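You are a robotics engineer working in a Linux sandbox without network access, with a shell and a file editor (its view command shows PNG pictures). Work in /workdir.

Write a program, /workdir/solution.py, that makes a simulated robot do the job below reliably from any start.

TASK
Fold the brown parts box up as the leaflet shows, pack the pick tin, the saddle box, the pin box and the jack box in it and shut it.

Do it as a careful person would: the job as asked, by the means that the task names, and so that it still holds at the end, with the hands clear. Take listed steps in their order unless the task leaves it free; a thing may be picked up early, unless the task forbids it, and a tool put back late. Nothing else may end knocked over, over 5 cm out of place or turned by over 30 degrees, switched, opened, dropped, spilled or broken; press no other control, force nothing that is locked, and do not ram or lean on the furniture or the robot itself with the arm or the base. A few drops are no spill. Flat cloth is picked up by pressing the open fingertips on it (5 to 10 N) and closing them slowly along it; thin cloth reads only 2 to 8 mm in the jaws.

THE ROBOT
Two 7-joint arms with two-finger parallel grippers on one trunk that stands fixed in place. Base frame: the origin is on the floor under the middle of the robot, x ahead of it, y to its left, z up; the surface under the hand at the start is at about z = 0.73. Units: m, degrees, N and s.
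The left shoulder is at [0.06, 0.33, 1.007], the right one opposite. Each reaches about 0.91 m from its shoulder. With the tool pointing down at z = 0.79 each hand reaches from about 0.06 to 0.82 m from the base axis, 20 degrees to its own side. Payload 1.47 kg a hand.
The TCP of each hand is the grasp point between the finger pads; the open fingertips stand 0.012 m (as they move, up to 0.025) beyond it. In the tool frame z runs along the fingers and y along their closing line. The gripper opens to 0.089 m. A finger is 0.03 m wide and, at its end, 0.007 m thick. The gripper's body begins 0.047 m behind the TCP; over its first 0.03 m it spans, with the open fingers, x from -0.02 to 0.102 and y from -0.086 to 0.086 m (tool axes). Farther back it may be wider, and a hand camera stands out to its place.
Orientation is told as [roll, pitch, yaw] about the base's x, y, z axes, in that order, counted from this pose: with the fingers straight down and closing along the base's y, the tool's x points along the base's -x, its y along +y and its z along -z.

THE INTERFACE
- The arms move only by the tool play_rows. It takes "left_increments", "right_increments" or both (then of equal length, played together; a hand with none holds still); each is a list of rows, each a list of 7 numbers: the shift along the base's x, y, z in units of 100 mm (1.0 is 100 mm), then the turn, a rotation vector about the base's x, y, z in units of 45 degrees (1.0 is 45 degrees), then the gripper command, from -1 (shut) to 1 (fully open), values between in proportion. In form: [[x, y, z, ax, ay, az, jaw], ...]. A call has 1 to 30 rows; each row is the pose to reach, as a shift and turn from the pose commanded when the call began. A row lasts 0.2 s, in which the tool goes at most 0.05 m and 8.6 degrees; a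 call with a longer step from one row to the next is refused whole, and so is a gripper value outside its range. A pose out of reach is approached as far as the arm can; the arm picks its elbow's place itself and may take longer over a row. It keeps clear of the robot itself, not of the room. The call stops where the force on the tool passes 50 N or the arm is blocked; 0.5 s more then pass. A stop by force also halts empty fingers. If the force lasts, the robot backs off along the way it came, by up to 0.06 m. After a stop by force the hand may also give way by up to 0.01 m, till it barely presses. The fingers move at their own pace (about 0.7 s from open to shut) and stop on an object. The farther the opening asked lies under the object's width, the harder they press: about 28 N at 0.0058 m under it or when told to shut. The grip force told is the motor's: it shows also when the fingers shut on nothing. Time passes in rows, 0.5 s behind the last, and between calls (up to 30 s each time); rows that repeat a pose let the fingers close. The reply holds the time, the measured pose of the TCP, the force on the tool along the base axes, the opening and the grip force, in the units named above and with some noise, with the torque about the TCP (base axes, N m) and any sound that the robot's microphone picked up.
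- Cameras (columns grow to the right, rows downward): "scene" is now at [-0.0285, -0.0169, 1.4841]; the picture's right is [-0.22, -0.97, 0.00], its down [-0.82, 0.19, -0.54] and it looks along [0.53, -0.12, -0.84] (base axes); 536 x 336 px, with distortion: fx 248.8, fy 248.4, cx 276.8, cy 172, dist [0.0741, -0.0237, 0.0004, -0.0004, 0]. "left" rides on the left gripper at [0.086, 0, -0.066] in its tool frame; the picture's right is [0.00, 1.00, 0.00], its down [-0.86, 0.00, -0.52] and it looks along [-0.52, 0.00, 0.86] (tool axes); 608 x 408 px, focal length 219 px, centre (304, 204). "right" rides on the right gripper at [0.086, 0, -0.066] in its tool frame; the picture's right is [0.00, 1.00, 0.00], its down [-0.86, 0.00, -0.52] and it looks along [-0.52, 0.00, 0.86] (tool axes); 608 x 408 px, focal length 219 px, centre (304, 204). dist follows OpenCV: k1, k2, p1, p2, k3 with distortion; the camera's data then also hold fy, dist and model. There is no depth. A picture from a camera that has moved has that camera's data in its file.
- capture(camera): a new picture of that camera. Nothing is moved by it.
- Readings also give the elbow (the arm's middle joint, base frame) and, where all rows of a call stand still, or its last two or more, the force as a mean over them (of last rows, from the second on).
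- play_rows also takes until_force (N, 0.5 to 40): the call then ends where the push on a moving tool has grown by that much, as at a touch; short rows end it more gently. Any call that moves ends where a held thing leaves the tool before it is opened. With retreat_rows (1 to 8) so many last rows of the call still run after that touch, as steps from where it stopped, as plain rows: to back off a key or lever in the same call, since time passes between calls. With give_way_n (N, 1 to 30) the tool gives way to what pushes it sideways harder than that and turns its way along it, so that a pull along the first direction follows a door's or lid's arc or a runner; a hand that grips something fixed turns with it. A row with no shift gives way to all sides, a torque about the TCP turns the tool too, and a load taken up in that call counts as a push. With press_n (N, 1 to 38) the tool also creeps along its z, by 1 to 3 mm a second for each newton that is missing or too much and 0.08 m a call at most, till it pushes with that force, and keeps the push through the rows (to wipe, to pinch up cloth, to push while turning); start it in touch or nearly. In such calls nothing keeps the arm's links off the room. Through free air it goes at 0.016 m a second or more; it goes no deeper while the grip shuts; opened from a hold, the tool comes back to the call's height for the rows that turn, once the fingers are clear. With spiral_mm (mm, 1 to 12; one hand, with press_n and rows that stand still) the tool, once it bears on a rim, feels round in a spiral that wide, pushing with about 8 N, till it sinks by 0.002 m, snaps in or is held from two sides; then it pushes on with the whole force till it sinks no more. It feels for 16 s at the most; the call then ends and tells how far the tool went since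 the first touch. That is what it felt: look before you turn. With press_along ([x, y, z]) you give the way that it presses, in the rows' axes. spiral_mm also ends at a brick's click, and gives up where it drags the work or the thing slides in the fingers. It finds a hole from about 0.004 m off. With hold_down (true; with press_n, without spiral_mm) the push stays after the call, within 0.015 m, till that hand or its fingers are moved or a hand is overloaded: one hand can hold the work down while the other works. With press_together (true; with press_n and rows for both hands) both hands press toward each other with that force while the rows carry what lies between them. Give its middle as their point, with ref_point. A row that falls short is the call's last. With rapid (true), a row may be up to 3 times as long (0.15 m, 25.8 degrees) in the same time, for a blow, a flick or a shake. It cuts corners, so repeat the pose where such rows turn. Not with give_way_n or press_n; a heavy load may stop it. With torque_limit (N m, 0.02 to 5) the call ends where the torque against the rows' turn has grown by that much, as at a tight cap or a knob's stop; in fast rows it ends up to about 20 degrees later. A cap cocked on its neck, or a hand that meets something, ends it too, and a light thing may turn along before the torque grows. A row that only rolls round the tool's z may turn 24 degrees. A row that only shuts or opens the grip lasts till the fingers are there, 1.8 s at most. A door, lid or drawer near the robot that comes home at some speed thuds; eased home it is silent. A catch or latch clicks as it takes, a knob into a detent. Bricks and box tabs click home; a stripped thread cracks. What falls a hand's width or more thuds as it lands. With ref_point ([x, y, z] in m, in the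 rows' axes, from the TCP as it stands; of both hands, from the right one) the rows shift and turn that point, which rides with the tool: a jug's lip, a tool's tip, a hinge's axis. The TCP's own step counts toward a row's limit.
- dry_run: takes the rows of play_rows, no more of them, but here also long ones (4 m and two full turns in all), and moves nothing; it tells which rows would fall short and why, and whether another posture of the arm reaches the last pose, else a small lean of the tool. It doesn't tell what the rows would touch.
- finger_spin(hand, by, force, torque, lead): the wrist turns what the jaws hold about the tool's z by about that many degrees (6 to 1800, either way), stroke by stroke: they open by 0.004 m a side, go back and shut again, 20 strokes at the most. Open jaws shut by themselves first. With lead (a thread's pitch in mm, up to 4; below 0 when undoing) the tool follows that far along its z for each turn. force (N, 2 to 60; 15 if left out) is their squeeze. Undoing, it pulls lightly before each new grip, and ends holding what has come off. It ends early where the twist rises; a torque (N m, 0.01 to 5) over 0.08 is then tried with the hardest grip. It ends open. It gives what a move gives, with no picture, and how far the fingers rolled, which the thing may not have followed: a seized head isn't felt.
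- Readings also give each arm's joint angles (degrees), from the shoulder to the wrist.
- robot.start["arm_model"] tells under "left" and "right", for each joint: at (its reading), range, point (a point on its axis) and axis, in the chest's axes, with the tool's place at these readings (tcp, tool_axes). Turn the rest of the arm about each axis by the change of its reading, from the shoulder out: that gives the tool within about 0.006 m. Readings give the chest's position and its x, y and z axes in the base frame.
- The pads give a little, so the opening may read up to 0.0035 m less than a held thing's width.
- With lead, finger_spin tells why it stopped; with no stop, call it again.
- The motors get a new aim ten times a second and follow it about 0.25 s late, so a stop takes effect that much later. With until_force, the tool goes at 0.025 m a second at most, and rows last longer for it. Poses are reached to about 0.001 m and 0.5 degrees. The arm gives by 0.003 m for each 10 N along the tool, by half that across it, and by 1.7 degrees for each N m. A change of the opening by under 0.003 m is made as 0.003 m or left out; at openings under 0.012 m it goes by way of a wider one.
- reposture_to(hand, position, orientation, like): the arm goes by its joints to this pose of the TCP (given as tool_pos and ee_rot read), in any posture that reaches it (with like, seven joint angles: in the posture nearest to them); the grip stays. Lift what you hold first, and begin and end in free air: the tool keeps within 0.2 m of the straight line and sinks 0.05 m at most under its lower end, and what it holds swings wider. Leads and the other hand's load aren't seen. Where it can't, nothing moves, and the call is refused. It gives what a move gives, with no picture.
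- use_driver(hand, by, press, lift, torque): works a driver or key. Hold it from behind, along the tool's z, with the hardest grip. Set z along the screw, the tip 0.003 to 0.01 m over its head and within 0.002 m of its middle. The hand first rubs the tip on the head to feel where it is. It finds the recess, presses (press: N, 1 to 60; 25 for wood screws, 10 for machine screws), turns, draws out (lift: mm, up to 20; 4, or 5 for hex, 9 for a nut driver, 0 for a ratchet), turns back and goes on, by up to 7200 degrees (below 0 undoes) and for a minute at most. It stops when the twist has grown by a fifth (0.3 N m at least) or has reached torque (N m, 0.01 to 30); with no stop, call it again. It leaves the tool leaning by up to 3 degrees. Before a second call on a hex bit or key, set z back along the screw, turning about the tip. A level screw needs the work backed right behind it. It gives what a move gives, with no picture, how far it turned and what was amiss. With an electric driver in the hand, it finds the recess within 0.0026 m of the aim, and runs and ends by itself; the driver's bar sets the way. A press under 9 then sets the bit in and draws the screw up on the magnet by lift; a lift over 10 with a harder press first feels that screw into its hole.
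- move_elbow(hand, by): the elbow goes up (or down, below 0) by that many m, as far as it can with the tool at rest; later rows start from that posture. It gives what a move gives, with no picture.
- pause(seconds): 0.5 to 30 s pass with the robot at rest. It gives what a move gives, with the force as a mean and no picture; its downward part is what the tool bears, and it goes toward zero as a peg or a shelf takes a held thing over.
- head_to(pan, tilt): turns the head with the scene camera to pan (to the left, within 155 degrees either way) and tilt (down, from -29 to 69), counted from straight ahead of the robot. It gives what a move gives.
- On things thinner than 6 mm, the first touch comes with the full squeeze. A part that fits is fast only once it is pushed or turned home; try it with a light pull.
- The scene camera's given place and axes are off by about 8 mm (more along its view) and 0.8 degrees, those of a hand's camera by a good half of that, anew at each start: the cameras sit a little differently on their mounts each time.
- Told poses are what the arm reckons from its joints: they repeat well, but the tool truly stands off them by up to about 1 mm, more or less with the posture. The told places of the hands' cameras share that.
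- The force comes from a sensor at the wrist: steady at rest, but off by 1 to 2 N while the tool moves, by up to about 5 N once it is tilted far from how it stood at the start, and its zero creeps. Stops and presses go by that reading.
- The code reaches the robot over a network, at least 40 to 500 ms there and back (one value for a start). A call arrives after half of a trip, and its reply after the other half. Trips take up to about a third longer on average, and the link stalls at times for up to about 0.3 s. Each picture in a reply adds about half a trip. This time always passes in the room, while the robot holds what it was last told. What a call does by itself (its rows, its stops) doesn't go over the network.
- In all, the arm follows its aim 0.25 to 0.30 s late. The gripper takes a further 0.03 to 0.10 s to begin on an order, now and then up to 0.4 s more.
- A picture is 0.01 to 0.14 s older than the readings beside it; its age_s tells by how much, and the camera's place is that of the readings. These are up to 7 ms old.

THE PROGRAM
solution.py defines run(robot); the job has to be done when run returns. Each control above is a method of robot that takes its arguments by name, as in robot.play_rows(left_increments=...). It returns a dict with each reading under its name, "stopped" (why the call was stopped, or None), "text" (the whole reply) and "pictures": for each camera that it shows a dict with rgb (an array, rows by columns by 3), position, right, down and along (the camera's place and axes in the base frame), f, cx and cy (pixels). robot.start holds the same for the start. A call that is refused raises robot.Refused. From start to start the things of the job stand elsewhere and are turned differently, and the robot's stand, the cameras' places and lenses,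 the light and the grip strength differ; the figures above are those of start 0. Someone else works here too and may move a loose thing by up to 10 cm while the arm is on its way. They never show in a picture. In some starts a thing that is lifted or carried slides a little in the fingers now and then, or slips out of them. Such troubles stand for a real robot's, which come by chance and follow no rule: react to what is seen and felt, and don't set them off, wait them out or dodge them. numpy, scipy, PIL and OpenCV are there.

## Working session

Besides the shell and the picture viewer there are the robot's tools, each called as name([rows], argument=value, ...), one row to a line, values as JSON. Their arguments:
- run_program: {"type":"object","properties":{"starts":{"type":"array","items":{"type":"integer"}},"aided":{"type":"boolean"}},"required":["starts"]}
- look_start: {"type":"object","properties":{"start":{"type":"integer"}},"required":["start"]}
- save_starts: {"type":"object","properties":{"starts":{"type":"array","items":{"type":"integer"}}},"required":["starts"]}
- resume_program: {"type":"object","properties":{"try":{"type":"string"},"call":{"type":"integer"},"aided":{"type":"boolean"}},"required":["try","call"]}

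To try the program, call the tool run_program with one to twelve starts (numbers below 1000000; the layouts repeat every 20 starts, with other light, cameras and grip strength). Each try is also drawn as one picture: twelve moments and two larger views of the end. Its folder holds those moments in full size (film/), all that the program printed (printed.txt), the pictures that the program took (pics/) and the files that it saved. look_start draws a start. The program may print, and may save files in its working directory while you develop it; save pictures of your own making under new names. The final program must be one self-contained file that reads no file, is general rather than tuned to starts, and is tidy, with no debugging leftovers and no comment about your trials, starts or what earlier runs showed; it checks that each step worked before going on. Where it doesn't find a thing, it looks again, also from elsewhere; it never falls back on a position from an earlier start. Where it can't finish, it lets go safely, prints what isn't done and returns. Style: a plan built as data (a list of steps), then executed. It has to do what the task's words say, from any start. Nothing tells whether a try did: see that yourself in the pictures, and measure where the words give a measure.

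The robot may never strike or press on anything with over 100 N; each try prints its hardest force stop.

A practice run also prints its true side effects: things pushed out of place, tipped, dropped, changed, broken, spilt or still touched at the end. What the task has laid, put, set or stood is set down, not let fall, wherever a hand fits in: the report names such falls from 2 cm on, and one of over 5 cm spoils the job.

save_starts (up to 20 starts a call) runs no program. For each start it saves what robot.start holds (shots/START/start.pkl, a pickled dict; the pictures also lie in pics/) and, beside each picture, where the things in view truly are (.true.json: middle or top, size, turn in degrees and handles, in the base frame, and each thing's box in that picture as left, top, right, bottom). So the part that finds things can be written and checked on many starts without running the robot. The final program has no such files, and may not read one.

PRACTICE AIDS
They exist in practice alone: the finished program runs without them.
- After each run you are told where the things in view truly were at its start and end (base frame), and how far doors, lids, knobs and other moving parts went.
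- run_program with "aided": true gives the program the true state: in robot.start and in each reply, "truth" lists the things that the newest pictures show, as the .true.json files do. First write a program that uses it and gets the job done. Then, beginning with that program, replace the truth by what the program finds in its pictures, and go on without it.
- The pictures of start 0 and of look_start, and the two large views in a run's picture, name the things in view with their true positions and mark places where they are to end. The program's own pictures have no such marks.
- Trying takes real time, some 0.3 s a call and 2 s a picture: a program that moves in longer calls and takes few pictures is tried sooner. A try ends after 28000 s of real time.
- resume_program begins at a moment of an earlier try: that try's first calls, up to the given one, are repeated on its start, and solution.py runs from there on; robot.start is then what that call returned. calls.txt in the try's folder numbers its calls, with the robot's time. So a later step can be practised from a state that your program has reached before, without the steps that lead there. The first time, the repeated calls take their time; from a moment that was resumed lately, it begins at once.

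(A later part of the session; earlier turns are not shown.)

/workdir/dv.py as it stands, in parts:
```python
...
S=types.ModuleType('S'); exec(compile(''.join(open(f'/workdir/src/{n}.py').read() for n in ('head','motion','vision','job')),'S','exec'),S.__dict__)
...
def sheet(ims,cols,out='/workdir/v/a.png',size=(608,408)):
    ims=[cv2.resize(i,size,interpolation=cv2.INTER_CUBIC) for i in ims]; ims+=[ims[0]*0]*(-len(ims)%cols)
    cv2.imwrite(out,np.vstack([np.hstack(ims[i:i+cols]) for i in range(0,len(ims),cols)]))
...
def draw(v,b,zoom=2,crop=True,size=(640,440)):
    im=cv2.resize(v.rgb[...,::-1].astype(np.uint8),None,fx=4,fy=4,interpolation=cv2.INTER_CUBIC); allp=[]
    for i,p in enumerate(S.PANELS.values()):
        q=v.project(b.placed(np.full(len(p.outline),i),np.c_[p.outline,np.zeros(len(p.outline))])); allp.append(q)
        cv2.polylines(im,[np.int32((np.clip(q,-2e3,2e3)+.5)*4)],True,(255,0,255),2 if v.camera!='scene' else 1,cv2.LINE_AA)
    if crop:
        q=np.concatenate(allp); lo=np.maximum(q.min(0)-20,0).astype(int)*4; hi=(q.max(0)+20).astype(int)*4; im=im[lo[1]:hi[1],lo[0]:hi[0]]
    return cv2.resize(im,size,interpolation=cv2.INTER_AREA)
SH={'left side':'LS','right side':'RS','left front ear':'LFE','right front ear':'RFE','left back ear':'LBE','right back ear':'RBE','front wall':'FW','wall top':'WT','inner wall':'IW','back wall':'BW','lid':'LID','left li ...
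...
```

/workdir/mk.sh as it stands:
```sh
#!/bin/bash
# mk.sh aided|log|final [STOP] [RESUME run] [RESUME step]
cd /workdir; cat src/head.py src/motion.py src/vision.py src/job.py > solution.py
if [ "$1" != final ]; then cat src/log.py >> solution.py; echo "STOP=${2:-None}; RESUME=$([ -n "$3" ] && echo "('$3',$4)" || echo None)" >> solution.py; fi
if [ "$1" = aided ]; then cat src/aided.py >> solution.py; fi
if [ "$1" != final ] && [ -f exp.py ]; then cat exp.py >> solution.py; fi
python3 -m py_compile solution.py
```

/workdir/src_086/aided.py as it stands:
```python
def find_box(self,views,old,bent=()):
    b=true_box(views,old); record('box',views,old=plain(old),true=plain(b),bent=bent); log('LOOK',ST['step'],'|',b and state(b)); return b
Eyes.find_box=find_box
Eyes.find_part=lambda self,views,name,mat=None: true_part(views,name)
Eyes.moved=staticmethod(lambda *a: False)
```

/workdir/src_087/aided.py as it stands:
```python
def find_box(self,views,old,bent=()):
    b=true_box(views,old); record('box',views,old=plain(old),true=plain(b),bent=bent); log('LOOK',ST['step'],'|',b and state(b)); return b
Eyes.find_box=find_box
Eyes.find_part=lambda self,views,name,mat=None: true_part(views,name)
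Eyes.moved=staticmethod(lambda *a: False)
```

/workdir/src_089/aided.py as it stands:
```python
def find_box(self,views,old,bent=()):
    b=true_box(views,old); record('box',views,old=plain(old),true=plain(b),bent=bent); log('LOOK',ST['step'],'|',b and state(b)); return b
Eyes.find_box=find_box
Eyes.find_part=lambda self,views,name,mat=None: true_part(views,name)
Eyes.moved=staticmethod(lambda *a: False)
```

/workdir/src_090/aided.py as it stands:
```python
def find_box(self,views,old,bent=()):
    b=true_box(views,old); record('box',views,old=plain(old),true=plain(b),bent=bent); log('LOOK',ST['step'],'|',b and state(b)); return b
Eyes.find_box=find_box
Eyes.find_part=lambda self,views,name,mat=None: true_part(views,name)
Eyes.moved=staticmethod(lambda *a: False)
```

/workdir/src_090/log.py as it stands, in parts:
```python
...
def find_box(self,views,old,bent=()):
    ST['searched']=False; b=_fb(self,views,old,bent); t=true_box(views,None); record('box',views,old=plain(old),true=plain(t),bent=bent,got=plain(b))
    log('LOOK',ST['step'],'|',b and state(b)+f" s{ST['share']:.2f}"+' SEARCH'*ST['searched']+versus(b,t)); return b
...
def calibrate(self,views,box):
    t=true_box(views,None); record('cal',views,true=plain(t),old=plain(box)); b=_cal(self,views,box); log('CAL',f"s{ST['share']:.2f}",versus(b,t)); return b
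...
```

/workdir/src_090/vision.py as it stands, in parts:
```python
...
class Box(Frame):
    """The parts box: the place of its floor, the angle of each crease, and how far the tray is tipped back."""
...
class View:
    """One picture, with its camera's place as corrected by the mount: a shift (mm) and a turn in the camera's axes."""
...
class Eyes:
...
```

```bash
cd /workdir && sed -n 275,445p src/vision.py
```

```text
        cells = np.round((points[..., :2] - (self.X[0], self.Y[0])) / self.STEP).astype(int).clip(0, np.array(self.distances.shape) - 1)
        return self.distances[cells[..., 0], cells[..., 1]]


class Evidence:
    """A thinned set of the views' pixels round the box, against which a shape of the box is rated."""

    def __init__(self, views, box, on_wood):
        self.samples = []
        for view in views:
            stride = 2 if view.camera == "scene" else 4
            rows, columns = np.mgrid[:view.rgb.shape[0]:stride, :view.rgb.shape[1]:stride].reshape(2, -1)
            rays, toward = view.rays(np.c_[columns, rows]), box.point(0, 55, 40) - view.position
            near = np.linalg.norm(np.cross(rays, toward), axis=1) < 0.27 * np.linalg.norm(rays, axis=1)
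            beside = cv2.dilate(view.card.astype(np.uint8), np.ones((31, 31))) > 0
            card, plain, light, beside = (image[rows, columns] for image in (view.card, view.plain, view.light, beside))
            sparse = (rows + columns) % (4 * stride) == 0
            keep = near & (card | plain) & (beside | sparse) & ~on_wood(view, rays)
            self.samples.append((view.position, rays[keep], card[keep], light[keep]))

    def misfit(self, box):
        """The count of pixels that contradict this shape, by their colour or by an uneven shade within a panel."""
        total = 0
        for eye, rays, card, light in self.samples:
            panels = box.hit(eye, rays)
            total += np.sum((panels >= 0) != card)
            panels, light = panels[card & (panels >= 0)], light[card & (panels >= 0)]
            shade = np.bincount(panels, light) / np.maximum(np.bincount(panels), 1)
            total += 0.6 * np.minimum(((light - shade[panels]) / 0.3) ** 2, 1).sum()
        return total

    def likeliest(self, box, bent):
        """The box with each crease at the angle that fits best; those in bent are changed more readily."""
        misfit = self.misfit(box)
        for names in sorted(CHOICES, key=lambda names: -np.isin(names, bent).mean()):
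            shapes = [box.bent(dict(zip(names, angles))) for angles in CHOICES[names]]
            misfits = [self.misfit(shape) for shape in shapes]
            if misfit - min(misfits) > (12 if set(names) & set(bent) else 40):
                box, misfit = shapes[np.argmin(misfits)], min(misfits)
        return box


def adjust(residuals, values, belief, spread):
    """Robust least squares, from the values on, with each held to a belief within its spread."""
    for _ in range(2):
        errors, step = residuals(values), np.zeros(len(values))
        slopes = np.array([(residuals(values + 0.02 * change) - errors) / 0.02 for change in np.eye(len(values))])
        for scale in (4, 2, 1, 0.7, 0.7):
            weighted = slopes / (1 + ((errors + step @ slopes) / scale) ** 2)
            step = -np.linalg.solve(weighted @ slopes.T + np.diag(spread ** -2.0), weighted @ errors + (values - belief) / spread ** 2)
        values = values + step
    return values


class Eyes:
    def __init__(self, robot):
        self.robot, self.mounts = robot, {camera: np.zeros(6) for camera in ("scene", *HANDS)}
        self.table_edge = -1.0

    def on_wood(self, view, rays):
        """Whether these rays end on the table's near edge, which has the card's colour."""
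        return np.abs(view.ground(rays)[:, 0] - self.table_edge + 0.015) < 0.027

    def view(self, camera):
        return View(camera, self.robot.capture(camera=camera)["pictures"][camera], self.mounts[camera])

    def fit(self, views, box, spreads, give=0.35, reaches=(9, 5, 2.5)):
        """Draws the box's outline onto the card's edges, by its place, the creases in spreads and the cameras' mounts.

        Returns the share of the outline that then lies on an edge, and the box.
        """
        def unpack(values):
            mounts = dict(zip(self.mounts, values[3 + len(spreads):].reshape(-1, 6)))
            for view in views:
                view.mount = mounts[view.camera]
            return Box(*values[:2] * MM, wrap(values[2]), {**box.angles, **dict(zip(spreads, values[3:]))})

        def residuals(values):
            shape = unpack(values)
            return np.concatenate([np.sum((view.project(shape.placed(panels, rim)) - pixels) * normals, axis=1)
                                   for view, panels, rim, pixels, normals in matches])

        values = belief = np.concatenate([box.origin[:2] / MM, [box.yaw], [box[name] for name in spreads], *self.mounts.values()])
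        spread = np.r_[50, 50, 20, list(spreads.values()), give * np.tile([4, 4, 4, 0.4, 0.4, 0.4], len(self.mounts))]
        for reach in reaches:
            matches, count = [], 0
            for view in views:
                panels, rim, pixels, normals = unpack(values).contour(view)
                if len(pixels):
                    offsets, clear = view.edges(view.card, pixels, normals, reach)
                    behind = view.sample(view.light, (pixels + (offsets[:, None] + 3) * normals)[None])[0]
                    telling = (behind > -0.8) & ~self.on_wood(view, view.rays(pixels))
                    use, count = clear & telling, count + telling.sum()
                    matches.append((view, panels[use], rim[use], (pixels + offsets[:, None] * normals)[use], normals[use]))
            if sum(len(match[1]) for match in matches) < 30:
                return 0, box
            values = adjust(residuals, values, belief, spread)
        return np.sum(np.abs(residuals(values)) < 1) / count, unpack(values)

    @staticmethod
    def search(views, box, unknown):
        """The likeliest places of a box of this shape anywhere on the table, leaving out the panels that are unknown."""
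        step, span, rise = 0.008, 40, 0.02
        xs, ys = np.arange(0.2 - span * step, 0.85 + span * step, step), np.arange(-0.4 - span * step, 0.5 + span * step, step)
        known = ~np.isin(BLANK.face_panel, [NAMES.index(name) for name in unknown if name not in SPINE])
        points = Box(0, 0, 0, box.angles).placed(BLANK.face_panel[known], BLANK.face[known])[::2]
        levels = np.round((points[:, 2] - TABLE) / rise).astype(int).clip(0)
        grids = [np.stack(np.meshgrid(xs, ys, [TABLE + 0.002 + level * rise], indexing="ij"), -1)[:, :, 0] for level in range(levels.max() + 1)]
        votes = [sum(v.sample(v.card - 2.0 * v.mat, v.project(grid)) for v in views) for grid in grids]
        found = []
        for yaw in range(-180, 180, 6):
            cells = np.round((points @ rot("z", yaw).T)[:, :2] / step).astype(int) + span
            total = sum(votes[level][i:i + len(xs) - 2 * span, j:j + len(ys) - 2 * span] for level, (i, j) in zip(levels, cells))
            i, j = np.unravel_index(total.argmax(), total.shape)
            found.append((total[i, j], Box(xs[i + span], ys[j + span], yaw, box.angles)))
        best = []
        for _, place in sorted(found, key=lambda f: -f[0]):
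            if all(abs(wrap(place.yaw - other.yaw)) > 25 for other in best):
                best.append(place)
        return best[:4]

    def fit_creases(self, views, box, bent):
        spreads = {name: 12.0 if name in bent and name != "inner wall" else 2.0 for name in NAMES}
        spreads.update(dict.fromkeys(SPINE, 12.0) if box.tipped else {"tray": 0.1})
        return self.fit(views, box, spreads)

    def shape(self, views, box, bent):
        """Tries the creases at all their angles and fits the place and the angles closely, in turns; returns what fit does."""
        evidence = Evidence(views, box, self.on_wood)
        share, box = self.fit_creases(views, evidence.likeliest(box, bent), bent)
        for _ in range(2):
            better = evidence.likeliest(box, bent)
            if better is box:
                break
            share, box = self.fit_creases(views, better, bent)
        return share, box

    def find_box(self, views, old, bent=()):
        """The box near where it was, else anywhere on the table, else None; bent names the creases that have been worked on."""
        if old is None:
            found = [self.fit(views, place, {}, 2, (14, 9, 5, 2.5)) for place in self.search(views, Box(0, 0, 0, {}), ())]
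        else:
            found = [self.shape(views, old, bent)]
            if found[0][0] < 0.8:
                shapes = [old]
                if old["back wall"] > 20 or "back wall" in bent:
                    shapes += [old.bent(dict(zip(SPINE, angles))) for angles in ((0, 43, 8), (43, 43, 8), (0, 89, 91))]
                places = [self.fit(views, place, {}) for shape in shapes for place in self.search(views, shape, bent)]
                found += [self.shape(views, place, bent) for _, place in sorted(places, key=lambda f: -f[0])[:2]]
        share, box = max(found, key=lambda f: f[0])
        return self.fit(views, box, {}, 0.35 if old else 2, (2.5,))[1] if share > 0.6 else None

    def calibrate(self, views, box):
        """Finds how the cameras sit on their mounts, from views of the flat blank from several sides."""
        share, box = self.fit(views, box, {}, 1.5, (14, 10, 6, 3, 2))
        if share < 0.7:
            raise Trouble("the views of the blank do not agree")
        self.mounts = {view.camera: view.mount for view in views}
        return box

    @staticmethod
    def fit_part(views, name, place):
        """The pose near a place at which the part's outline has the most contrast; returns that contrast (0 to 1) too."""
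        rounding = (2, 2, 1) if name == "pick tin" else 0
        part = Part(*place[:2], 0, np.subtract(PARTS[name], rounding))
        masks = [cv2.GaussianBlur(view.coloured(name).astype(np.float32), (0, 0), 0.8) for view in views]
        for step, count, turns, filling in ((2.0, 10, range(0, 180, 6), 0.4), (0.7, 5, range(-6, 7), 0)):
            shifts, found = np.array(list(product(*[range(-count, count + 1)] * 2, [0]))) * step * MM, []
            for turn in turns:
                trial, total = Part(*part.origin[:2], part.yaw + turn, part.size), 0
                for view, mask in zip(views, masks):
```

```bash
cd /workdir && cat sm.sh lg.sh t23.py dv.py; ls runs | tail -30; diff src_090/job.py src/job.py
```

```text
#!/bin/bash
# sm.sh RUN: summary of each start
for d in /workdir/runs/$(printf %03d $((10#$1)))_*; do echo -n "$(basename $d): "; grep "^LOOK" $d/log.txt | sed 's/^LOOK //; s/ |.*//' | uniq -c | awk '$1>1 && !/find the blank/ || $1>2 {printf "%s; ", $0}' | tr -s ' '; echo
grep -E "^(MOVED|TILT)|SEARCH|\| None|None err" $d/log.txt | grep -v "find the blank" | cut -c1-170
grep "^LOOK" $d/log.txt | awk -F'err ' '{split($2,a,/[, ]/); if (a[1]^2+a[2]^2>12) print}' | grep -v "find the blank" | cut -c1-170
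grep -E "^CAL|^LOOK shut" $d/log.txt | cut -c1-170; done
#!/bin/bash
# lg.sh RUN[_startN] [from-pattern] [lines]: compact log
case $1 in *_*) f=/workdir/runs/$1/log.txt;; *) f=$(ls -d /workdir/runs/$(printf %03d $((10#$1)))_* | head -1)/log.txt;; esac
sed -n "/^== ${2:-}/,\$p" $f | grep -vE "look/|withdraw|straighten" | awk '/^#/{h=$0; sub(/^#[0-9]+ [0-9.]+ /,"",h); n=$1; next} /^     [lr] q=/{ if(h!="") {match($0,/f=\[[^]]*\] o=[0-9.-]*/); printf "%s %s %s %s\n", n, substr(h,1,70), $1, substr($0,RSTART,RLENGTH)}; h=""; next} {print}' | cut -c1-170 | head -${3:-80}
import glob,pickle,re,os,sys,numpy as np
for n in sys.argv[1:]:
  for d in sorted(glob.glob(f'runs/{n}_*')):
    L=open(d+'/log.txt').read()
    m=re.search(r'== crease the wall top.*?(?=\n== |\Z)',L,re.S)
    if not m: continue
    pre=L[:m.start()]; 
    def last(k,t): 
        x=re.findall(rf'  T [^\n]*?\b{k}=(-?\d+)',t); return x[-1] if x else '0'
    s=m.group(0); calls=re.split(r'\n(?=#)',s); seq=[]; t=pre
    err=re.findall(r'LOOK.*?\| \((-?\d+),(-?\d+),.*?err (\S+)',pre)[-1]
    for c in calls:
        t+='\n'+c
        if re.match(r'#\d+ [\d.]+ crease_wall_top(  |/pinch|/release)',c):
            f=eval(re.search(r'r q=.* f=(\[.*?\])',c).group(1)); p=eval(re.search(r'r q=.* p=(\[.*?\])',c).group(1)); y=re.findall(r'  T [^\n]*\[\d+, (-?\d+),',t)[-1]
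            seq.append(f"{last('FW',t)}/{last('WT',t)}/{last('IW',t)} f{f[1]:.0f},{f[2]:.0f} y{y};")
    print(os.path.basename(d)[:3]+'_'+os.path.basename(d)[9:].ljust(4),err[1],err[2].split(',')[1],s.count("'press_n'"),'|',' '.join(seq))
"offline helpers"
import sys,pickle,json,glob,types,os,time,numpy as np,cv2
np.set_printoptions(precision=1,suppress=True,linewidth=200)
S=types.ModuleType('S'); exec(compile(''.join(open(f'/workdir/src/{n}.py').read() for n in ('head','motion','vision','job')),'S','exec'),S.__dict__)
class Run:
    def __init__(s,name):
        s.name=name=str(name); s.dir='/workdir/runs/'+name if '_' in name else glob.glob(f'/workdir/runs/{int(name):03d}_*')[0]; s.rec=pickle.load(open(s.dir+'/rec.pkl','rb'))
        calls=[int(l.split()[0]) for l in open(s.dir+'/calls.txt') if l.split() and l.split()[-1]=='capture']
        files=sorted((f for f in glob.glob(s.dir+'/pics/*.png') if not os.path.basename(f).startswith('000')),key=lambda f:int(os.path.basename(f).split('_')[0]))
        s.files=dict(zip(calls[::-1],files[::-1])); s.cache={}
    def picture(s,call):
        f=s.files[call]; p=json.load(open(f[:-4]+'.json')); p['rgb']=cv2.imread(f)[...,::-1].copy(); return p
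    def view(s,call,cam,eyes=None):
        assert s.files[call].endswith(cam+'.png'),(call,cam,s.files[call])
        return S.View(cam,s.picture(call),*([eyes.mounts[cam]] if eyes else []))
    def views(s,r,eyes=None): return [s.view(*c,eyes) for c in r['calls']]
    def find(s,step,kind='box',k=-1): return [r for r in s.rec if r['kind']==kind and r['step'].startswith(step)][k]
def sheet(ims,cols,out='/workdir/v/a.png',size=(608,408)):
    ims=[cv2.resize(i,size,interpolation=cv2.INTER_CUBIC) for i in ims]; ims+=[ims[0]*0]*(-len(ims)%cols)
    cv2.imwrite(out,np.vstack([np.hstack(ims[i:i+cols]) for i in range(0,len(ims),cols)]))
FULL=['074_start9','077_start2','077_start4','077_start6','078_start8','078_start10','078_start15','078_start16','078_start18']
def draw(v,b,zoom=2,crop=True,size=(640,440)):
    im=cv2.resize(v.rgb[...,::-1].astype(np.uint8),None,fx=4,fy=4,interpolation=cv2.INTER_CUBIC); allp=[]
    for i,p in enumerate(S.PANELS.values()):
        q=v.project(b.placed(np.full(len(p.outline),i),np.c_[p.outline,np.zeros(len(p.outline))])); allp.append(q)
        cv2.polylines(im,[np.int32((np.clip(q,-2e3,2e3)+.5)*4)],True,(255,0,255),2 if v.camera!='scene' else 1,cv2.LINE_AA)
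    if crop:
        q=np.concatenate(allp); lo=np.maximum(q.min(0)-20,0).astype(int)*4; hi=(q.max(0)+20).astype(int)*4; im=im[lo[1]:hi[1],lo[0]:hi[0]]
    return cv2.resize(im,size,interpolation=cv2.INTER_AREA)
SH={'left side':'LS','right side':'RS','left front ear':'LFE','right front ear':'RFE','left back ear':'LBE','right back ear':'RBE','front wall':'FW','wall top':'WT','inner wall':'IW','back wall':'BW','lid':'LID','left lid wing':'LW','right lid wing':'RW','lid flap':'FL','tray':'TR'}
def calibrated(R):
    r=R.find('find',kind='cal'); E=S.Eyes(None); t=S.Box(*r['true'][:3],{}); E.calibrate(R.views(r,E),t); E.table_edge=float([l for l in open(R.dir+'/log.txt') if l.startswith('mat ')][0].split()[1]); return E
class Plot:
    def __init__(s,xl,yl,size=(500,400)):
        s.xl,s.yl,s.size=xl,yl,size; s.im=np.full((size[1],size[0],3),255,np.uint8)
        for x in np.arange(np.ceil(xl[0]*5),xl[1]*5)/5: p=s.at(x,yl[0]); cv2.line(s.im,(p[0],0),(p[0],size[1]),(220,)*3); cv2.putText(s.im,f'{x:.1f}',(p[0]-10,size[1]-4),0,.35,(0,0,0))
        for y in np.arange(np.ceil(yl[0]*5),yl[1]*5)/5: p=s.at(xl[0],y); cv2.line(s.im,(0,p[1]),(size[0],p[1]),(220,)*3); cv2.putText(s.im,f'{y:.1f}',(2,p[1]),0,.35,(0,0,0))
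    def at(s,x,y): return int((x-s.xl[0])/(s.xl[1]-s.xl[0])*s.size[0]),int((s.yl[1]-y)/(s.yl[1]-s.yl[0])*s.size[1])
    def plot(s,X,Y,c):
        for x,y in zip(X,Y): cv2.circle(s.im,s.at(x,y),1,{'b':(255,0,0),'r':(0,0,255),'g':(0,160,0),'k':(0,0,0),'m':(255,0,255),'c':(200,200,0),'y':(0,170,255)}[c],-1)
def drawm(v,b,E,size=(950,650)):
    im=cv2.resize(v.rgb[...,::-1].astype(np.uint8),None,fx=4,fy=4,interpolation=cv2.INTER_CUBIC); p,r,px,n=b.contour(v); off,ok=v.edges(v.card,px,n,3)
    for a,nn,o,k in zip(px,n,off,ok):
        cv2.circle(im,tuple(np.int32((a+.5)*4)),2,(255,0,255) if k else (0,0,0),-1)
        if k: cv2.line(im,tuple(np.int32((a+.5)*4)),tuple(np.int32((a+nn*o*5+.5)*4)),(0,255,255),2)
    lo=np.maximum(px.min(0)-12,0).astype(int)*4; hi=(px.max(0)+12).astype(int)*4
    return cv2.resize(im[lo[1]:hi[1],lo[0]:hi[0]],size,interpolation=cv2.INTER_AREA)
087_start48
087_start49
087_start50
087_start54
087_start58
088_start48
089_start60
089_start61
089_start62
089_start63
089_start65
089_start66
090_start100
090_start101
090_start102
090_start103
090_start104
090_start105
090_start106
090_start107
090_start108
090_start109
091_start104
091_start109
092_start109
093_start109
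094_start109
095_start109
096_start109
097_start109
457c457,460
<         """One finger stands the front wall up, the other curls the inner wall down and squeezes its tabs home."""
---
>         """One finger stands the front wall up, the other curls the inner wall down and squeezes its tabs home.
> 
>         If they are not heard to click, the left hand presses the wall top down before the right one lets go.
>         """
473a477,481
>         if arms.clicks < 2:
>             touch = self.box.pose(-58, -69.1 - middle, 57, tool(270, 35, 180))
>             arms.go({LEFT: touch.backed(14)}, 80)
>             arms.press(LEFT, touch, 28)
>             arms.move({LEFT: touch.backed(50)}, speed=0.08)
528c536
<         bend = self.wing_bends[side] = min(172, self.wing_bends[side] + 1.5 * (91.5 - angle)) if angle > 60 and side in self.wing_bends else 157
---
>         bend = self.wing_bends[side] = min(175, self.wing_bends[side] + 1.3 * (93 - angle)) if angle > 60 and side in self.wing_bends else 163
651c659
<     *(Step(f"fold the {name}", Job.fold_wing, lambda job, side: job.box[WINGS[side]] > 86.5, (side,), (name, "tray")) for side, name in WINGS.items()),
---
>     *(Step(f"fold the {name}", Job.fold_wing, lambda job, side: job.box[WINGS[side]] > 88.5, (side,), (name, "tray")) for side, name in WINGS.items()),
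```

```bash
cd /workdir && python3 t23.py 087 089 091 092 093 094 095 096 097 | cut -c1-220; sed -n 200,262p runs/090_start109/calls.txt | cut -c1-150
```

```text
087_39   20 -0.2 1 | 12/29/10 f3,0 y20; 8/33/10 f4,1 y20; 3/89/8 f-0,4 y20; 3/57/2 f2,-0 y20; 3/51/2 f-0,0 y20;
087_42   21 -0.5 2 | 13/26/8 f4,2 y22; 10/36/8 f8,4 y22; 4/90/8 f-4,8 y22; 4/56/1 f2,2 y22; 5/50/1 f0,-0 y22;
087_44   20 -1.0 2 | 13/28/10 f3,2 y20; 10/32/10 f4,4 y20; 3/91/6 f-3,5 y20; 3/57/1 f-3,2 y20; 5/51/1 f-1,0 y20;
087_48   24 -0.3 2 | 13/28/7 f4,1 y24; 10/39/4 f8,5 y24; 3/91/6 f-4,6 y23; 3/56/1 f-3,1 y24; 3/52/1 f0,0 y24;
087_49   22 -0.1 2 | 13/27/8 f5,2 y22; 10/39/5 f6,5 y22; 3/91/5 f-4,6 y22; 3/57/1 f-3,3 y22; 5/51/1 f0,1 y22;
087_50   22 0.0 2 | 14/26/7 f5,1 y21; 12/36/6 f8,5 y21; 3/91/6 f-4,6 y21; 3/58/0 f-4,1 y22; 5/51/0 f1,0 y22;
087_54   23 0.4 2 | 12/28/8 f5,2 y22; 11/38/4 f9,6 y22; 2/92/4 f-3,5 y21; 2/58/0 f-5,2 y22; 4/52/0 f0,0 y22;
087_58   23 0.8 2 | 12/30/8 f5,2 y22; 12/38/4 f9,6 y22; 1/93/6 f-4,5 y22; 2/58/0 f-2,2 y22; 4/53/0 f1,0 y22;
089_60   20 -0.1 2 | 12/27/8 f4,1 y20; 7/40/6 f6,3 y20; 3/90/6 f-3,7 y20; 3/56/2 f1,1 y20; 5/51/2 f1,-0 y20;
089_61   19 -0.7 2 | 13/28/9 f5,1 y20; 8/32/11 f4,2 y20; 4/89/7 f-0,5 y20; 4/56/2 f4,1 y20; 5/51/2 f-0,-0 y20;
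089_62   20 0.2 2 | 13/29/9 f4,2 y20; 8/33/10 f4,2 y20; 0/93/6 f-3,3 y20; 0/59/-0 f-4,1 y20; 4/53/-0 f-0,-0 y20;
089_63   21 -0.4 2 | 12/31/8 f5,2 y21; 10/35/8 f8,3 y21; -0/95/5 f-4,5 y21; 2/59/-0 f-4,2 y21; 4/54/-0 f0,-0 y21;
089_65   20 -0.1 2 | 12/27/9 f3,1 y19; 12/39/3 f7,5 y19; 3/91/6 f-4,7 y19; 3/58/0 f-4,0 y20; 5/52/0 f-0,-0 y20;
089_66   20 -0.5 1 | 12/28/7 f3,0 y20; 8/40/5 f6,3 y20; 2/91/7 f-2,5 y20; 2/58/1 f-2,0 y21; 2/52/1 f0,0 y21;
091_104  22 -0.7 2 | 11/32/6 f4,1 y23; 8/36/6 f5,4 y23; 2/92/6 f-2,6 y23; 2/58/1 f-3,1 y23; 3/52/1 f1,0 y23;
091_109  19 -1.1 3 | 12/28/10 f5,5 y19; 10/36/6 f10,4 y19; 3/90/6 f-2,6 y19; 3/56/1 f2,2 y19; 9/50/1 f0,0 y19;
094_109  53 -1.4 0 | 15/29/6 f7,4 y54; 11/35/6 f8,5 y54; 3/90/6 f-3,6 y53; 3/56/2 f0,1 y54; 8/50/2 f0,-0 y54;
200 392.1 s play_rows
201 393.4 s play_rows
202 397.3 s play_rows
203 398.7 s reposture_to
204 398.8 s capture
205 399.1 s capture
206 399.3 s capture
207 406.0 s play_rows
208 406.1 s capture
209 408.1 s play_rows
210 409.2 s play_rows
211 410.3 s play_rows
212 411.3 s play_rows
213 413.4 s play_rows
214 414.9 s play_rows
215 415.7 s play_rows
216 422.5 s play_rows
217 424.4 s play_rows
218 426.8 s play_rows
219 428.2 s play_rows
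220 429.1 s play_rows
221 435.8 s play_rows
222 437.9 s play_rows
223 440.2 s play_rows
224 441.7 s play_rows
225 442.6 s play_rows
226 449.2 s play_rows
227 451.7 s play_rows
228 453.4 s play_rows
229 454.8 s play_rows
230 458.9 s play_rows
231 459.9 s play_rows
232 463.2 s play_rows
233 467.9 s pause
234 470.6 s play_rows
235 472.7 s play_rows
236 473.9 s play_rows
237 477.9 s play_rows
238 480.8 s reposture_to
239 481.0 s capture
240 481.2 s capture
241 481.4 s capture
242 488.2 s play_rows
243 488.3 s capture
244 490.3 s play_rows
245 491.4 s play_rows
246 492.5 s play_rows
247 493.6 s play_rows
248 495.5 s play_rows
249 495.7 s capture
250 497.2 s play_rows
251 498.9 s play_rows
252 503.8 s play_rows
253 505.4 s play_rows
254 507.4 s play_rows
255 508.7 s play_rows
256 512.6 s play_rows
257 512.8 s capture
258 513.0 s capture
259 513.2 s capture
260 519.8 s play_rows
261 519.9 s capture
262 521.9 s play_rows
```

```bash
cd /workdir && ls runs/090_start109 runs/097_start109; for r in 092 093 094 095 096 097; do echo "--- $r"; head -c 900 runs/${r}_start109/printed.txt; done; ./lg.sh 091_start109 "crease the wall top" 70
```

```text
runs/090_start109:
calls.txt
film
film.png
pics
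printed.txt
solution.py

runs/097_start109:
calls.txt
film
film.png
log.txt
pics
printed.txt
solution.py
--- 092
FAILED roll the inner wall into its slots
sim 779 calls 393
--- 093
roll the inner wall into its slots: left hand out of reach, approached as far as the arm can
roll the inner wall into its slots: the box is not in sight
roll the inner wall into its slots: the box is not in sight
roll the inner wall into its slots: left hand out of reach, approached as far as the arm can
roll the inner wall into its slots: the box is not in sight
roll the inner wall into its slots: the box is not in sight
FAILED roll the inner wall into its slots
sim 789 calls 368
--- 094
sim 547 calls 253
--- 095
{'LS': 83.2, 'RS': 82.4, 'LFE': 75.6, 'RFE': 74.5, 'LBE': 83.6, 'RBE': 83.2, 'FW': 1.7, 'WT': 74.2, 'IW': 22.7, 'BW': 0.2} [0.448, 0.02, 0.731] {'front wall': [0.447, -0.049, 0.731], 'wall top': [0.447, -0.098, 0.733]}
{}
--- 096
[446.1  13.1 730. ] 0.30000000000001387
wedge [11.1, 19.9, 10.2] [0.447, -0.096, 0.741] [1.3 5.3 1.6] 10.3 [46.9  4.9]
pinch [4.5, 28.5, 19.2] [0.447, -0.097, 0.735] [1.2 9.5 3.2] 4.6 [45.6  4.2]
bend [0.7, 67.2, 31.0] [0.447, -0.098, 0.732] [-2.6  5.3  3.9] 4.6 [46.3  5.2]
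47.5 [0.7, 67.5, 30.8] [0.447, -0.098, 0.732] [-2.3  3.6  3.9] 4.6 [46.3  5.3]
46.5 [0.7, 67.8, 30.6] [0.447, -0.098, 0.732] [-2.4  3.3  3.6] 4.6 [46.3  5.3]
45.5 [0.7, 68.4, 30.1] [0.447, -0.098, 0.732] [-0.7  2.5  3.3] 4.199999999999999 [46.   5.3]
44.5 [0.7, 69.2, 29.5] [0.447, -0.098, 0.732] [-1.1  1.1  3.7] 4.199999999999999 [46.   5.3]
43.5 [0.4, 70.3, 28.8] [0.448, -0.098, 0.732] [-0.8 -0.4  3.8] 4.199999999999999 [45.9  5.1]
42.5 [-0.0, 71.8, 27.8] [0.448, -0.098, 0.731] [-1.2 -1.5  4.3] 4.199999999999999 [45.8  4.7]
--- 097
{'left_tool_pos': [0.4468, 0.0435, 0.7598], 'left_ee_rot': [1.4, -18.1, -90.3], 'left_ft_force': [-0.8, -0.7, 26.3], 'left_wrist_torque': [0.18, 0.16, -0.03], 'left_opening': 0.0, 'left_finger_force': 21.7, 'left_elbow': [0.2068, 0.283, 1.2621], 'right_tool_pos': [0.4468, -0.139, 0.757], 'right_ee_rot': [-8.7, 0.1, -180.0], 'right_ft_force': [-0.9, -2.8, 5.2], 'right_wrist_torque': [-0.21, 0.09, -0.01], 'right_opening': 0.0509, 'right_finger_force': 1.6, 'right_elbow': [0.1899, -0.3121, 1.2741]}
{'LS': 83.4, 'RS': 82.4, 'LFE': 75.5, 'RFE': 74.6, 'LBE': 83.6, 'RBE': 83.3, 'FW': 0.1, 'WT': 0.0, 'IW': 0.0, 'BW': 0.1} [0.447, 0.021, 0.731] {'front wall': [0.447, -0.049, 0.731], 'wall top': [0.447, -0.098, 0.732]}
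== crease the wall top (after call 206)
#207 crease_wall_top/hold/approach/go    l f=[0.9, -0.2, 0.0] o=0.0
#209 crease_wall_top/hold/press    l f=[-2.6, 2.6, 15.1] o=0.0
#210 crease_wall_top/hold/press    l f=[-4.0, 2.7, 25.2] o=0.0
#211 crease_wall_top/hold/press    l f=[-0.5, 0.1, 23.2] o=0.0
#212 crease_wall_top/hold/press    l f=[0.1, 0.5, 24.5] o=0.0
#213 crease_wall_top/pry/go    r f=[0.3, -0.1, 0.3] o=50.2
#214 crease_wall_top/pry    r f=[-1.8, -1.7, 6.5] o=50.9
#215 crease_wall_top/pry    r f=[-1.0, -3.4, 5.7] o=50.9
#216 crease_wall_top/pry ['press_n', 'press_along']   l f=[0.0, 1.0, 24.8] o=0.0
     T WT=4 IW=-2 [449, 19, 731, 0.0, 0]
#217 crease_wall_top/pry    r f=[0.4, -0.1, -0.2] o=50.2
#218 crease_wall_top/pry/go    r f=[0.4, -0.3, -0.2] o=50.2
#219 crease_wall_top/pry    r f=[-2.0, -1.8, 6.5] o=50.9
#220 crease_wall_top/pry    r f=[-1.2, -2.2, 5.4] o=50.5
#221 crease_wall_top/pry ['press_n', 'press_along']   l f=[0.3, 1.1, 24.4] o=0.0
     T FW=29 WT=19 IW=10 [449, 19, 731, 0.0, 0]
#222 crease_wall_top/pry    r f=[0.4, -0.2, -0.2] o=50.2
     T FW=9 WT=6 IW=1 [449, 19, 731, 0.0, 0]
#223 crease_wall_top/pry/go    r f=[0.1, 0.0, 0.0] o=50.2
#224 crease_wall_top/pry    r f=[-2.4, -1.1, 8.0] o=50.9
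     T FW=4 [449, 19, 731, 0.0, 0]
#225 crease_wall_top/pry    r f=[-1.2, -2.9, 5.5] o=50.9
#226 crease_wall_top/pry ['press_n', 'press_along']   l f=[0.6, 1.0, 24.1] o=0.0
     T FW=37 WT=17 IW=8 [449, 19, 731, 0.0, 0]
#227 crease_wall_top/pry    r f=[0.1, 0.0, 0.0] o=50.2
     T FW=14 WT=7 IW=1 [449, 19, 731, 0.0, 0]
#228 crease_wall_top/slip_under    r f=[0.4, -0.1, 0.4] o=30.0
     T FW=10 [449, 19, 731, 0.0, 0]
#229 crease_wall_top/slip_under    r f=[0.4, -0.2, 0.1] o=30.0
#230 crease_wall_top    r f=[0.0, 4.8, 5.0] o=8.0
     T FW=12 WT=28 IW=10 [449, 19, 731, 0.0, 0]
#231 crease_wall_top/pinch    r f=[1.9, 9.6, 4.4] o=6.8
     T FW=10 WT=36 IW=6 [449, 19, 731, 0.0, 0]
#232 crease_wall_top    r f=[-1.4, -1.7, 6.2] o=3.0
     T FW=3 WT=90 [449, 19, 731, 0.0, 0]
#233 crease_wall_top/pause ['seconds']   l f=[0.7, 0.3, 23.8] o=0.0
#234 crease_wall_top    r f=[0.8, 2.5, 1.6] o=3.0
     T WT=56 IW=1 [449, 19, 731, 0.0, 0]
#235 crease_wall_top/release    r f=[0.3, 0.1, 0.0] o=39.9
     T FW=9 WT=50 [449, 19, 731, 0.0, 0]
LOOK crease the wall top | (446,20,0) FW=8 WT=52 s0.98 | err -0.3,-1.0,0.3 
== raise the front wall (after call 242)
#243 raise_front_wall/hold/approach/go    l f=[0.9, -0.3, 0.1] o=0.0
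#245 raise_front_wall/hold/press    l f=[-2.7, 2.7, 15.0] o=0.0
#246 raise_front_wall/hold/press    l f=[-4.6, 1.7, 23.0] o=0.0
#247 raise_front_wall/hold/press    l f=[-1.2, 0.3, 24.8] o=0.0
#248 raise_front_wall/grab/approach/go    r f=[0.1, 0.2, -0.3] o=36.1
#250 raise_front_wall/grab    r f=[0.4, 0.1, 0.1] o=36.1
#251 raise_front_wall/grab/pinch    r f=[-2.6, 0.0, 0.6] o=3.0
#252 raise_front_wall    r f=[1.2, -2.0, -2.7] o=3.0
     T LS=79 RS=78 LFE=81 RFE=81 FW=59 WT=43 IW=-1 [447, 21, 731, 0.0, 0]
#253 raise_front_wall    r f=[0.5, 0.0, -0.5] o=3.0
     T LFE=76 RFE=75 FW=40 WT=53 IW=0 [447, 21, 731, 0.0, 0]
#254 raise_front_wall/release    r f=[-0.1, 0.0, 0.2] o=39.9
     T FW=29 WT=51 [447, 21, 731, 0.0, 0]
LOOK raise the front wall | (445,21,-0) LS=85 RS=79 FW=28 s0.97 | err -0.0,-1.4,0.3 LS=79+6
== roll the inner wall into its slots (after call 260)
#261 roll_inner_wall/hold/approach/go    l f=[1.0, 0.0, 0.0] o=0.0
#263 roll_inner_wall/hold/press    l f=[-3.3, 1.3, 14.3] o=0.0
#264 roll_inner_wall/hold/press    l f=[-5.1, 3.8, 24.9] o=0.0
#265 roll_inner_wall/hold/press    l f=[-0.4, -0.2, 22.1] o=0.0
#266 roll_inner_wall/hold/press    l f=[-0.3, 0.4, 25.3] o=0.0
#267 roll_inner_wall/go    r f=[0.5, -0.1, 0.2] o=80.2
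#268 roll_inner_wall    r f=[0.9, -0.7, -1.6] o=80.6
     T FW=43 [446, 22, 731, 0.0, 0]
#269 roll_inner_wall    r f=[-0.2, -2.9, 3.5] o=9.1
     T LS=90 RS=90 LFE=90 RFE=90 FW=90 WT=70 IW=110 [446, 22, 731, 0.0, 0]
#270 roll_inner_wall    r f=[0.9, 2.5, 4.2] o=12.5
     T WT=68 [446, 22, 731, 0.0, 0]
```

```bash
cd /workdir && grep -A2 -E "^#(215|220|225|226|227|228|229|230) " runs/091_start109/log.txt | grep -E "^#| r q" | cut -c1-150; ./mk.sh log; tail -4 solution.py
```

```text
#215 404.5 crease_wall_top/pry   
     r q=[6, 16, 18, 140, 8, 22, 15] p=[448.3, -138.2, 757.0] f=[-1.0, -3.4, 5.7] o=50.9 
#216 411.2 crease_wall_top/pry ['press_n', 'press_along']  
#220 417.8 crease_wall_top/pry   
     r q=[-2, 17, 25, 140, 3, 22, 19] p=[448.8, -138.2, 757.0] f=[-1.2, -2.2, 5.4] o=50.5 
#221 424.5 crease_wall_top/pry ['press_n', 'press_along']  
#225 431.4 crease_wall_top/pry   
     r q=[-10, 18, 33, 140, -5, 22, 24] p=[448.6, -138.5, 756.9] f=[-1.2, -2.9, 5.5] o=50.9 
#226 438.1 crease_wall_top/pry ['press_n', 'press_along']  
     r q=[-34, 16, 59, 140, 32, 24, -6] p=[448.3, -92.1, 816.1] f=[-0.2, -2.8, -0.3] o=50.5 
#227 440.4 crease_wall_top/pry   
     r q=[-51, 17, 64, 143, 40, 29, -25] p=[448.6, -155.9, 807.3] f=[0.1, 0.0, 0.0] o=50.2 
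#228 442.1 crease_wall_top/slip_under   
     r q=[-49, 29, 58, 143, 38, 22, -32] p=[448.6, -168.1, 763.5] f=[0.4, -0.1, 0.4] o=30.0 
#229 443.6 crease_wall_top/slip_under   
     r q=[-47, 30, 58, 142, 39, 20, -31] p=[448.3, -150.3, 763.8] f=[0.4, -0.2, 0.1] o=30.0 
#230 447.3 crease_wall_top   
     r q=[-40, 34, 58, 141, 40, 15, -28] p=[448.0, -108.7, 757.7] f=[0.0, 4.8, 5.0] o=8.0 
def run(robot):
    print({k:v for k,v in robot.start.items() if k.startswith(('left_','right_')) and 'joint' not in k})
    r=robot.capture(camera='scene'); r2=robot.capture(camera='left'); T={**things(r),**things(r2)}
    print({SH[k]:T[k]['now'] for k in SH if k in T}, T.get('brown parts box',{}).get('centre'), {k:T[k]['pivot'] for k in ('front wall','wall top') if k in T})
```

resume_program(try="090_start109", call=227, aided=true)

```text
start 109: the program ran to its end; ended at 455 s after 2 calls; force stops 0; side effects: parts box is still touched; picture: runs/098_start109/film.png
truly, at the start (base frame, m): brown parts box middle [0.461, 0.208, 0.732], turned 53.0 degrees; pick tin middle [0.43, -0.11, 0.738], turned -93.0 degrees; brown parts box inside top [0.46, 0.209, 0.733], turned 53.0 degrees; saddle box middle [0.522, -0.253, 0.738], turned -178.0 degrees; pin box middle [0.74, 0.011, 0.738], turned 177.0 degrees; jack box middle [0.548, -0.08, 0.739], turned -140.0 degrees; brown parts box front wall middle [0.536, 0.151, 0.732], turned to -0.0 degrees (shut 90.0, open 0.0); brown parts box wall top middle [0.558, 0.134, 0.732], turned to 0.0 degrees (shut 90.0, open 0.0); brown parts box inner wall middle [0.58, 0.118, 0.732], turned to 0.0 degrees (shut 90.0, open 0.0); brown parts box right front ear middle [0.604, 0.239, 0.732], turned to -0.0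 degrees (shut 90.0, open 0.0); brown parts box right side middle [0.528, 0.296, 0.732], turned to -0.0 degrees (shut 90.0, open 0.0); brown parts box left front ear middle [0.47, 0.062, 0.732], turned to -0.0 degrees (shut 90.0, open 0.0); brown parts box left side middle [0.394, 0.119, 0.732], turned to -0.0 degrees (shut 90.0, open 0.0); brown parts box back wall middle [0.386, 0.264, 0.732], turned to -0.1 degrees (shut 90.0, open 0.0); brown parts box right back ear middle [0.453, 0.352, 0.732], turned to -0.0 degrees (shut 90.0, open 0.0); brown parts box left back ear middle [0.32, 0.175, 0.732], turned to -0.0 degrees (shut 90.0, open 0.0)
truly, at the end (base frame, m): brown parts box middle [0.447, 0.021, 0.731], turned 0.0 degrees; pick tin middle [0.375, -0.35, 0.738], turned -90.0 degrees; brown parts box inside top [0.448, 0.023, 0.733], turned 0.0 degrees; saddle box middle [0.475, -0.349, 0.738], turned 180.0 degrees; pin box middle [0.374, -0.449, 0.738], turned -90.0 degrees; jack box middle [0.465, -0.438, 0.739], turned -90.0 degrees; brown parts box inner wall middle [0.447, -0.125, 0.752], turned to 1.0 degrees (shut 90.0, open 0.0); brown parts box back wall middle [0.448, 0.115, 0.731], turned to 0.2 degrees (shut 90.0, open 0.0); brown parts box left back ear middle [0.385, 0.09, 0.759], turned to 83.6 degrees (shut 90.0, open 0.0); brown parts box right back ear middle [0.51, 0.09, 0.759], turned to 83.3 degrees (shut 90.0, open 0.0); brown parts box wall top middle [0.447, -0.099, 0.743], turned to 7.3 degrees (shut 90.0, open 0.0); brown parts box right side middle [0.537, 0.021, 0.756], turned to 82.4 degrees (shut 90.0, open 0.0); brown parts box left side middle [0.358, 0.022, 0.756], turned to 83.2 degrees (shut 90.0, open 0.0); brown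 parts box front wall middle [0.447, -0.072, 0.737], turned to 11.9 degrees (shut 90.0, open 0.0); brown parts box left front ear middle [0.386, -0.051, 0.759], turned to 75.6 degrees (shut 90.0, open 0.0); brown parts box right front ear middle [0.509, -0.052, 0.76], turned to 74.6 degrees (shut 90.0, open 0.0)
truly, parts that move: brown parts box front wall turns from 90 (shut) to 0 (open) degrees: -0 at the start, -0 to 33.4 on the way, 11.9 at the end; brown parts box wall top turns from 90 (shut) to 0 (open) degrees: 0 at the start, 0 to 17.1 on the way, 7.3 at the end; brown parts box inner wall turns from 90 (shut) to 0 (open) degrees: 0 at the start, 0 to 8.4 on the way, 1 at the end; brown parts box right front ear turns from 90 (shut) to 0 (open) degrees: -0 at the start, -0 to 74.6 on the way, 74.6 at the end; brown parts box right side turns from 90 (shut) to 0 (open) degrees: -0 at the start, -0 to 82.4 on the way, 82.4 at the end; brown parts box left front ear turns from 90 (shut) to 0 (open) degrees: -0 at the start, -0 to 75.6 on the way, 75.6 at the end; brown parts box left side turns from 90 (shut) to 0 (open) degrees: -0 at the start, -0 to 83.2 on the way, 83.2 at the end; brown parts box back wall turns from 90 (shut) to 0 (open) degrees: -0.1 at the start, -0.1 to 0.2 on the way, 0.2 at the end
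{'left_tool_pos': [0.4471, 0.0443, 0.7598], 'left_ee_rot': [1.4, -18.0, -90.3], 'left_ft_force': [-0.5, 0.5, 26.6], 'left_wrist_torque': [0.21, 0.19, -0.06], 'left_opening': 0.0, 'left_finger_force': 21.7, 'left_elbow': [0.2058, 0.283, 1.2621], 'right_tool_pos': [0.4467, -0.16, 0.8079], 'right_ee_rot': [-34.2, 0.1, -179.5], 'right_ft_force': [0.1, 0.2, 0.0], 'right_wrist_torque': [-0.02, 0.02, -0.01], 'right_opening': 0.0502, 'right_finger_force': 0.1, 'right_elbow': [0.1709, -0.4621, 1.2491]}
{'LS': 83.2, 'RS': 82.4, 'LFE': 75.6, 'RFE': 74.6, 'LBE': 83.6, 'RBE': 83.3, 'FW': 11.9, 'WT': 7.3, 'IW': 1.0, 'BW': 0.2} [0.447, 0.021, 0.731] {'front wall': [0.447, -0.048, 0.731], 'wall top': [0.447, -0.096, 0.742]}
```

```bash
cd /workdir && cat > t24.py <<'E'
from dv import *
d='runs/090_start109'
calls=[int(l.split()[0]) for l in open(d+'/calls.txt') if l.split() and l.split()[-1]=='capture']
files=sorted((f for f in glob.glob(d+'/pics/*.png') if not os.path.basename(f).startswith('000')),key=lambda f:int(os.path.basename(f).split('_')[0]))
F=dict(zip(calls[::-1],files[::-1]))
print(len(calls),len(files),[(c,os.path.basename(F[c])) for c in calls[:10]])
def V(c,E):
    f=F[c]; p=json.load(open(f[:-4]+'.json')); p['rgb']=cv2.imread(f)[...,::-1].copy(); cam=f[:-4].split('_')[-1]; return S.View(cam,p,E.mounts[cam])
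E=S.Eyes(None)
vs=[V(c,E) for c in calls[:3]]; b=E.find_box(vs,None); vs+=[V(c,E) for c in calls[3:8]]; b=E.calibrate(vs,b); print(E.mounts)
pk=pickle.load(open('runs/091_start109/step11.pkl','rb')); print(pk['eyes']); E.table_edge=pk['eyes']['table_edge']
b=S.Box(*pk['box'])
ims=[]
for cs,bent in (((204,205,206),()),((239,240,241),S.ROLL),((257,258,259),S.ROLL)):
    vs=[V(c,E) for c in cs]; b=E.find_box(vs,b,bent); print(cs,b.origin*1e3,b.yaw,{SH[k]:round(v) for k,v in b.angles.items()})
    if cs[0]==239: ims=[draw(v,b) for v in vs]
sheet(ims,3,size=(640,440))
E
python3 t24.py
```

```text
80 80 [(5, '006_scene.png'), (6, '007_left.png'), (7, '008_right.png'), (9, '011_left.png'), (11, '014_left.png'), (14, '018_right.png'), (16, '021_right.png'), (17, '022_scene.png'), (21, '027_scene.png'), (22, '028_left.png')]
{'scene': array([12. ,  0.8,  6.9, -0.4, -0.6, -0.2]), 'left': array([-4.3, -2.9, -1.5, -0.3, -0.3,  1. ]), 'right': array([ 3.5, -1.7,  1.7,  0.6,  0.2,  0.3])}
{'mounts': {'scene': array([12. ,  0.9,  7. , -0.4, -0.6, -0.2]), 'left': array([-4.2, -3. , -1.5, -0.3, -0.3,  1. ]), 'right': array([ 3.3, -1.1,  1.3,  0.6,  0.2,  0.2])}, 'table_edge': np.float64(0.30500000000000016)}
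(204, 205, 206) [445.7  18.3 730. ] 0.2681685052695286 {'TR': 0, 'LS': 87, 'RS': 85, 'LBE': 82, 'RBE': 82, 'LFE': 73, 'RFE': 76, 'FW': -1, 'WT': 1, 'IW': 1, 'BW': 0, 'LID': 0, 'LW': 1, 'RW': 0, 'FL': 1}
(239, 240, 241) [444.3  19.4 730. ] 0.09841336417042612 {'TR': 0, 'LS': 87, 'RS': 83, 'LBE': 82, 'RBE': 83, 'LFE': 73, 'RFE': 76, 'FW': 9, 'WT': 52, 'IW': 0, 'BW': 0, 'LID': -1, 'LW': 0, 'RW': 0, 'FL': 1}
(257, 258, 259) [442.   20.9 730. ] -0.23056806828094523 {'TR': 0, 'LS': 85, 'RS': 79, 'LBE': 82, 'RBE': 83, 'LFE': 72, 'RFE': 76, 'FW': 27, 'WT': 52, 'IW': 0, 'BW': 1, 'LID': -1, 'LW': 0, 'RW': 0, 'FL': 1}
```

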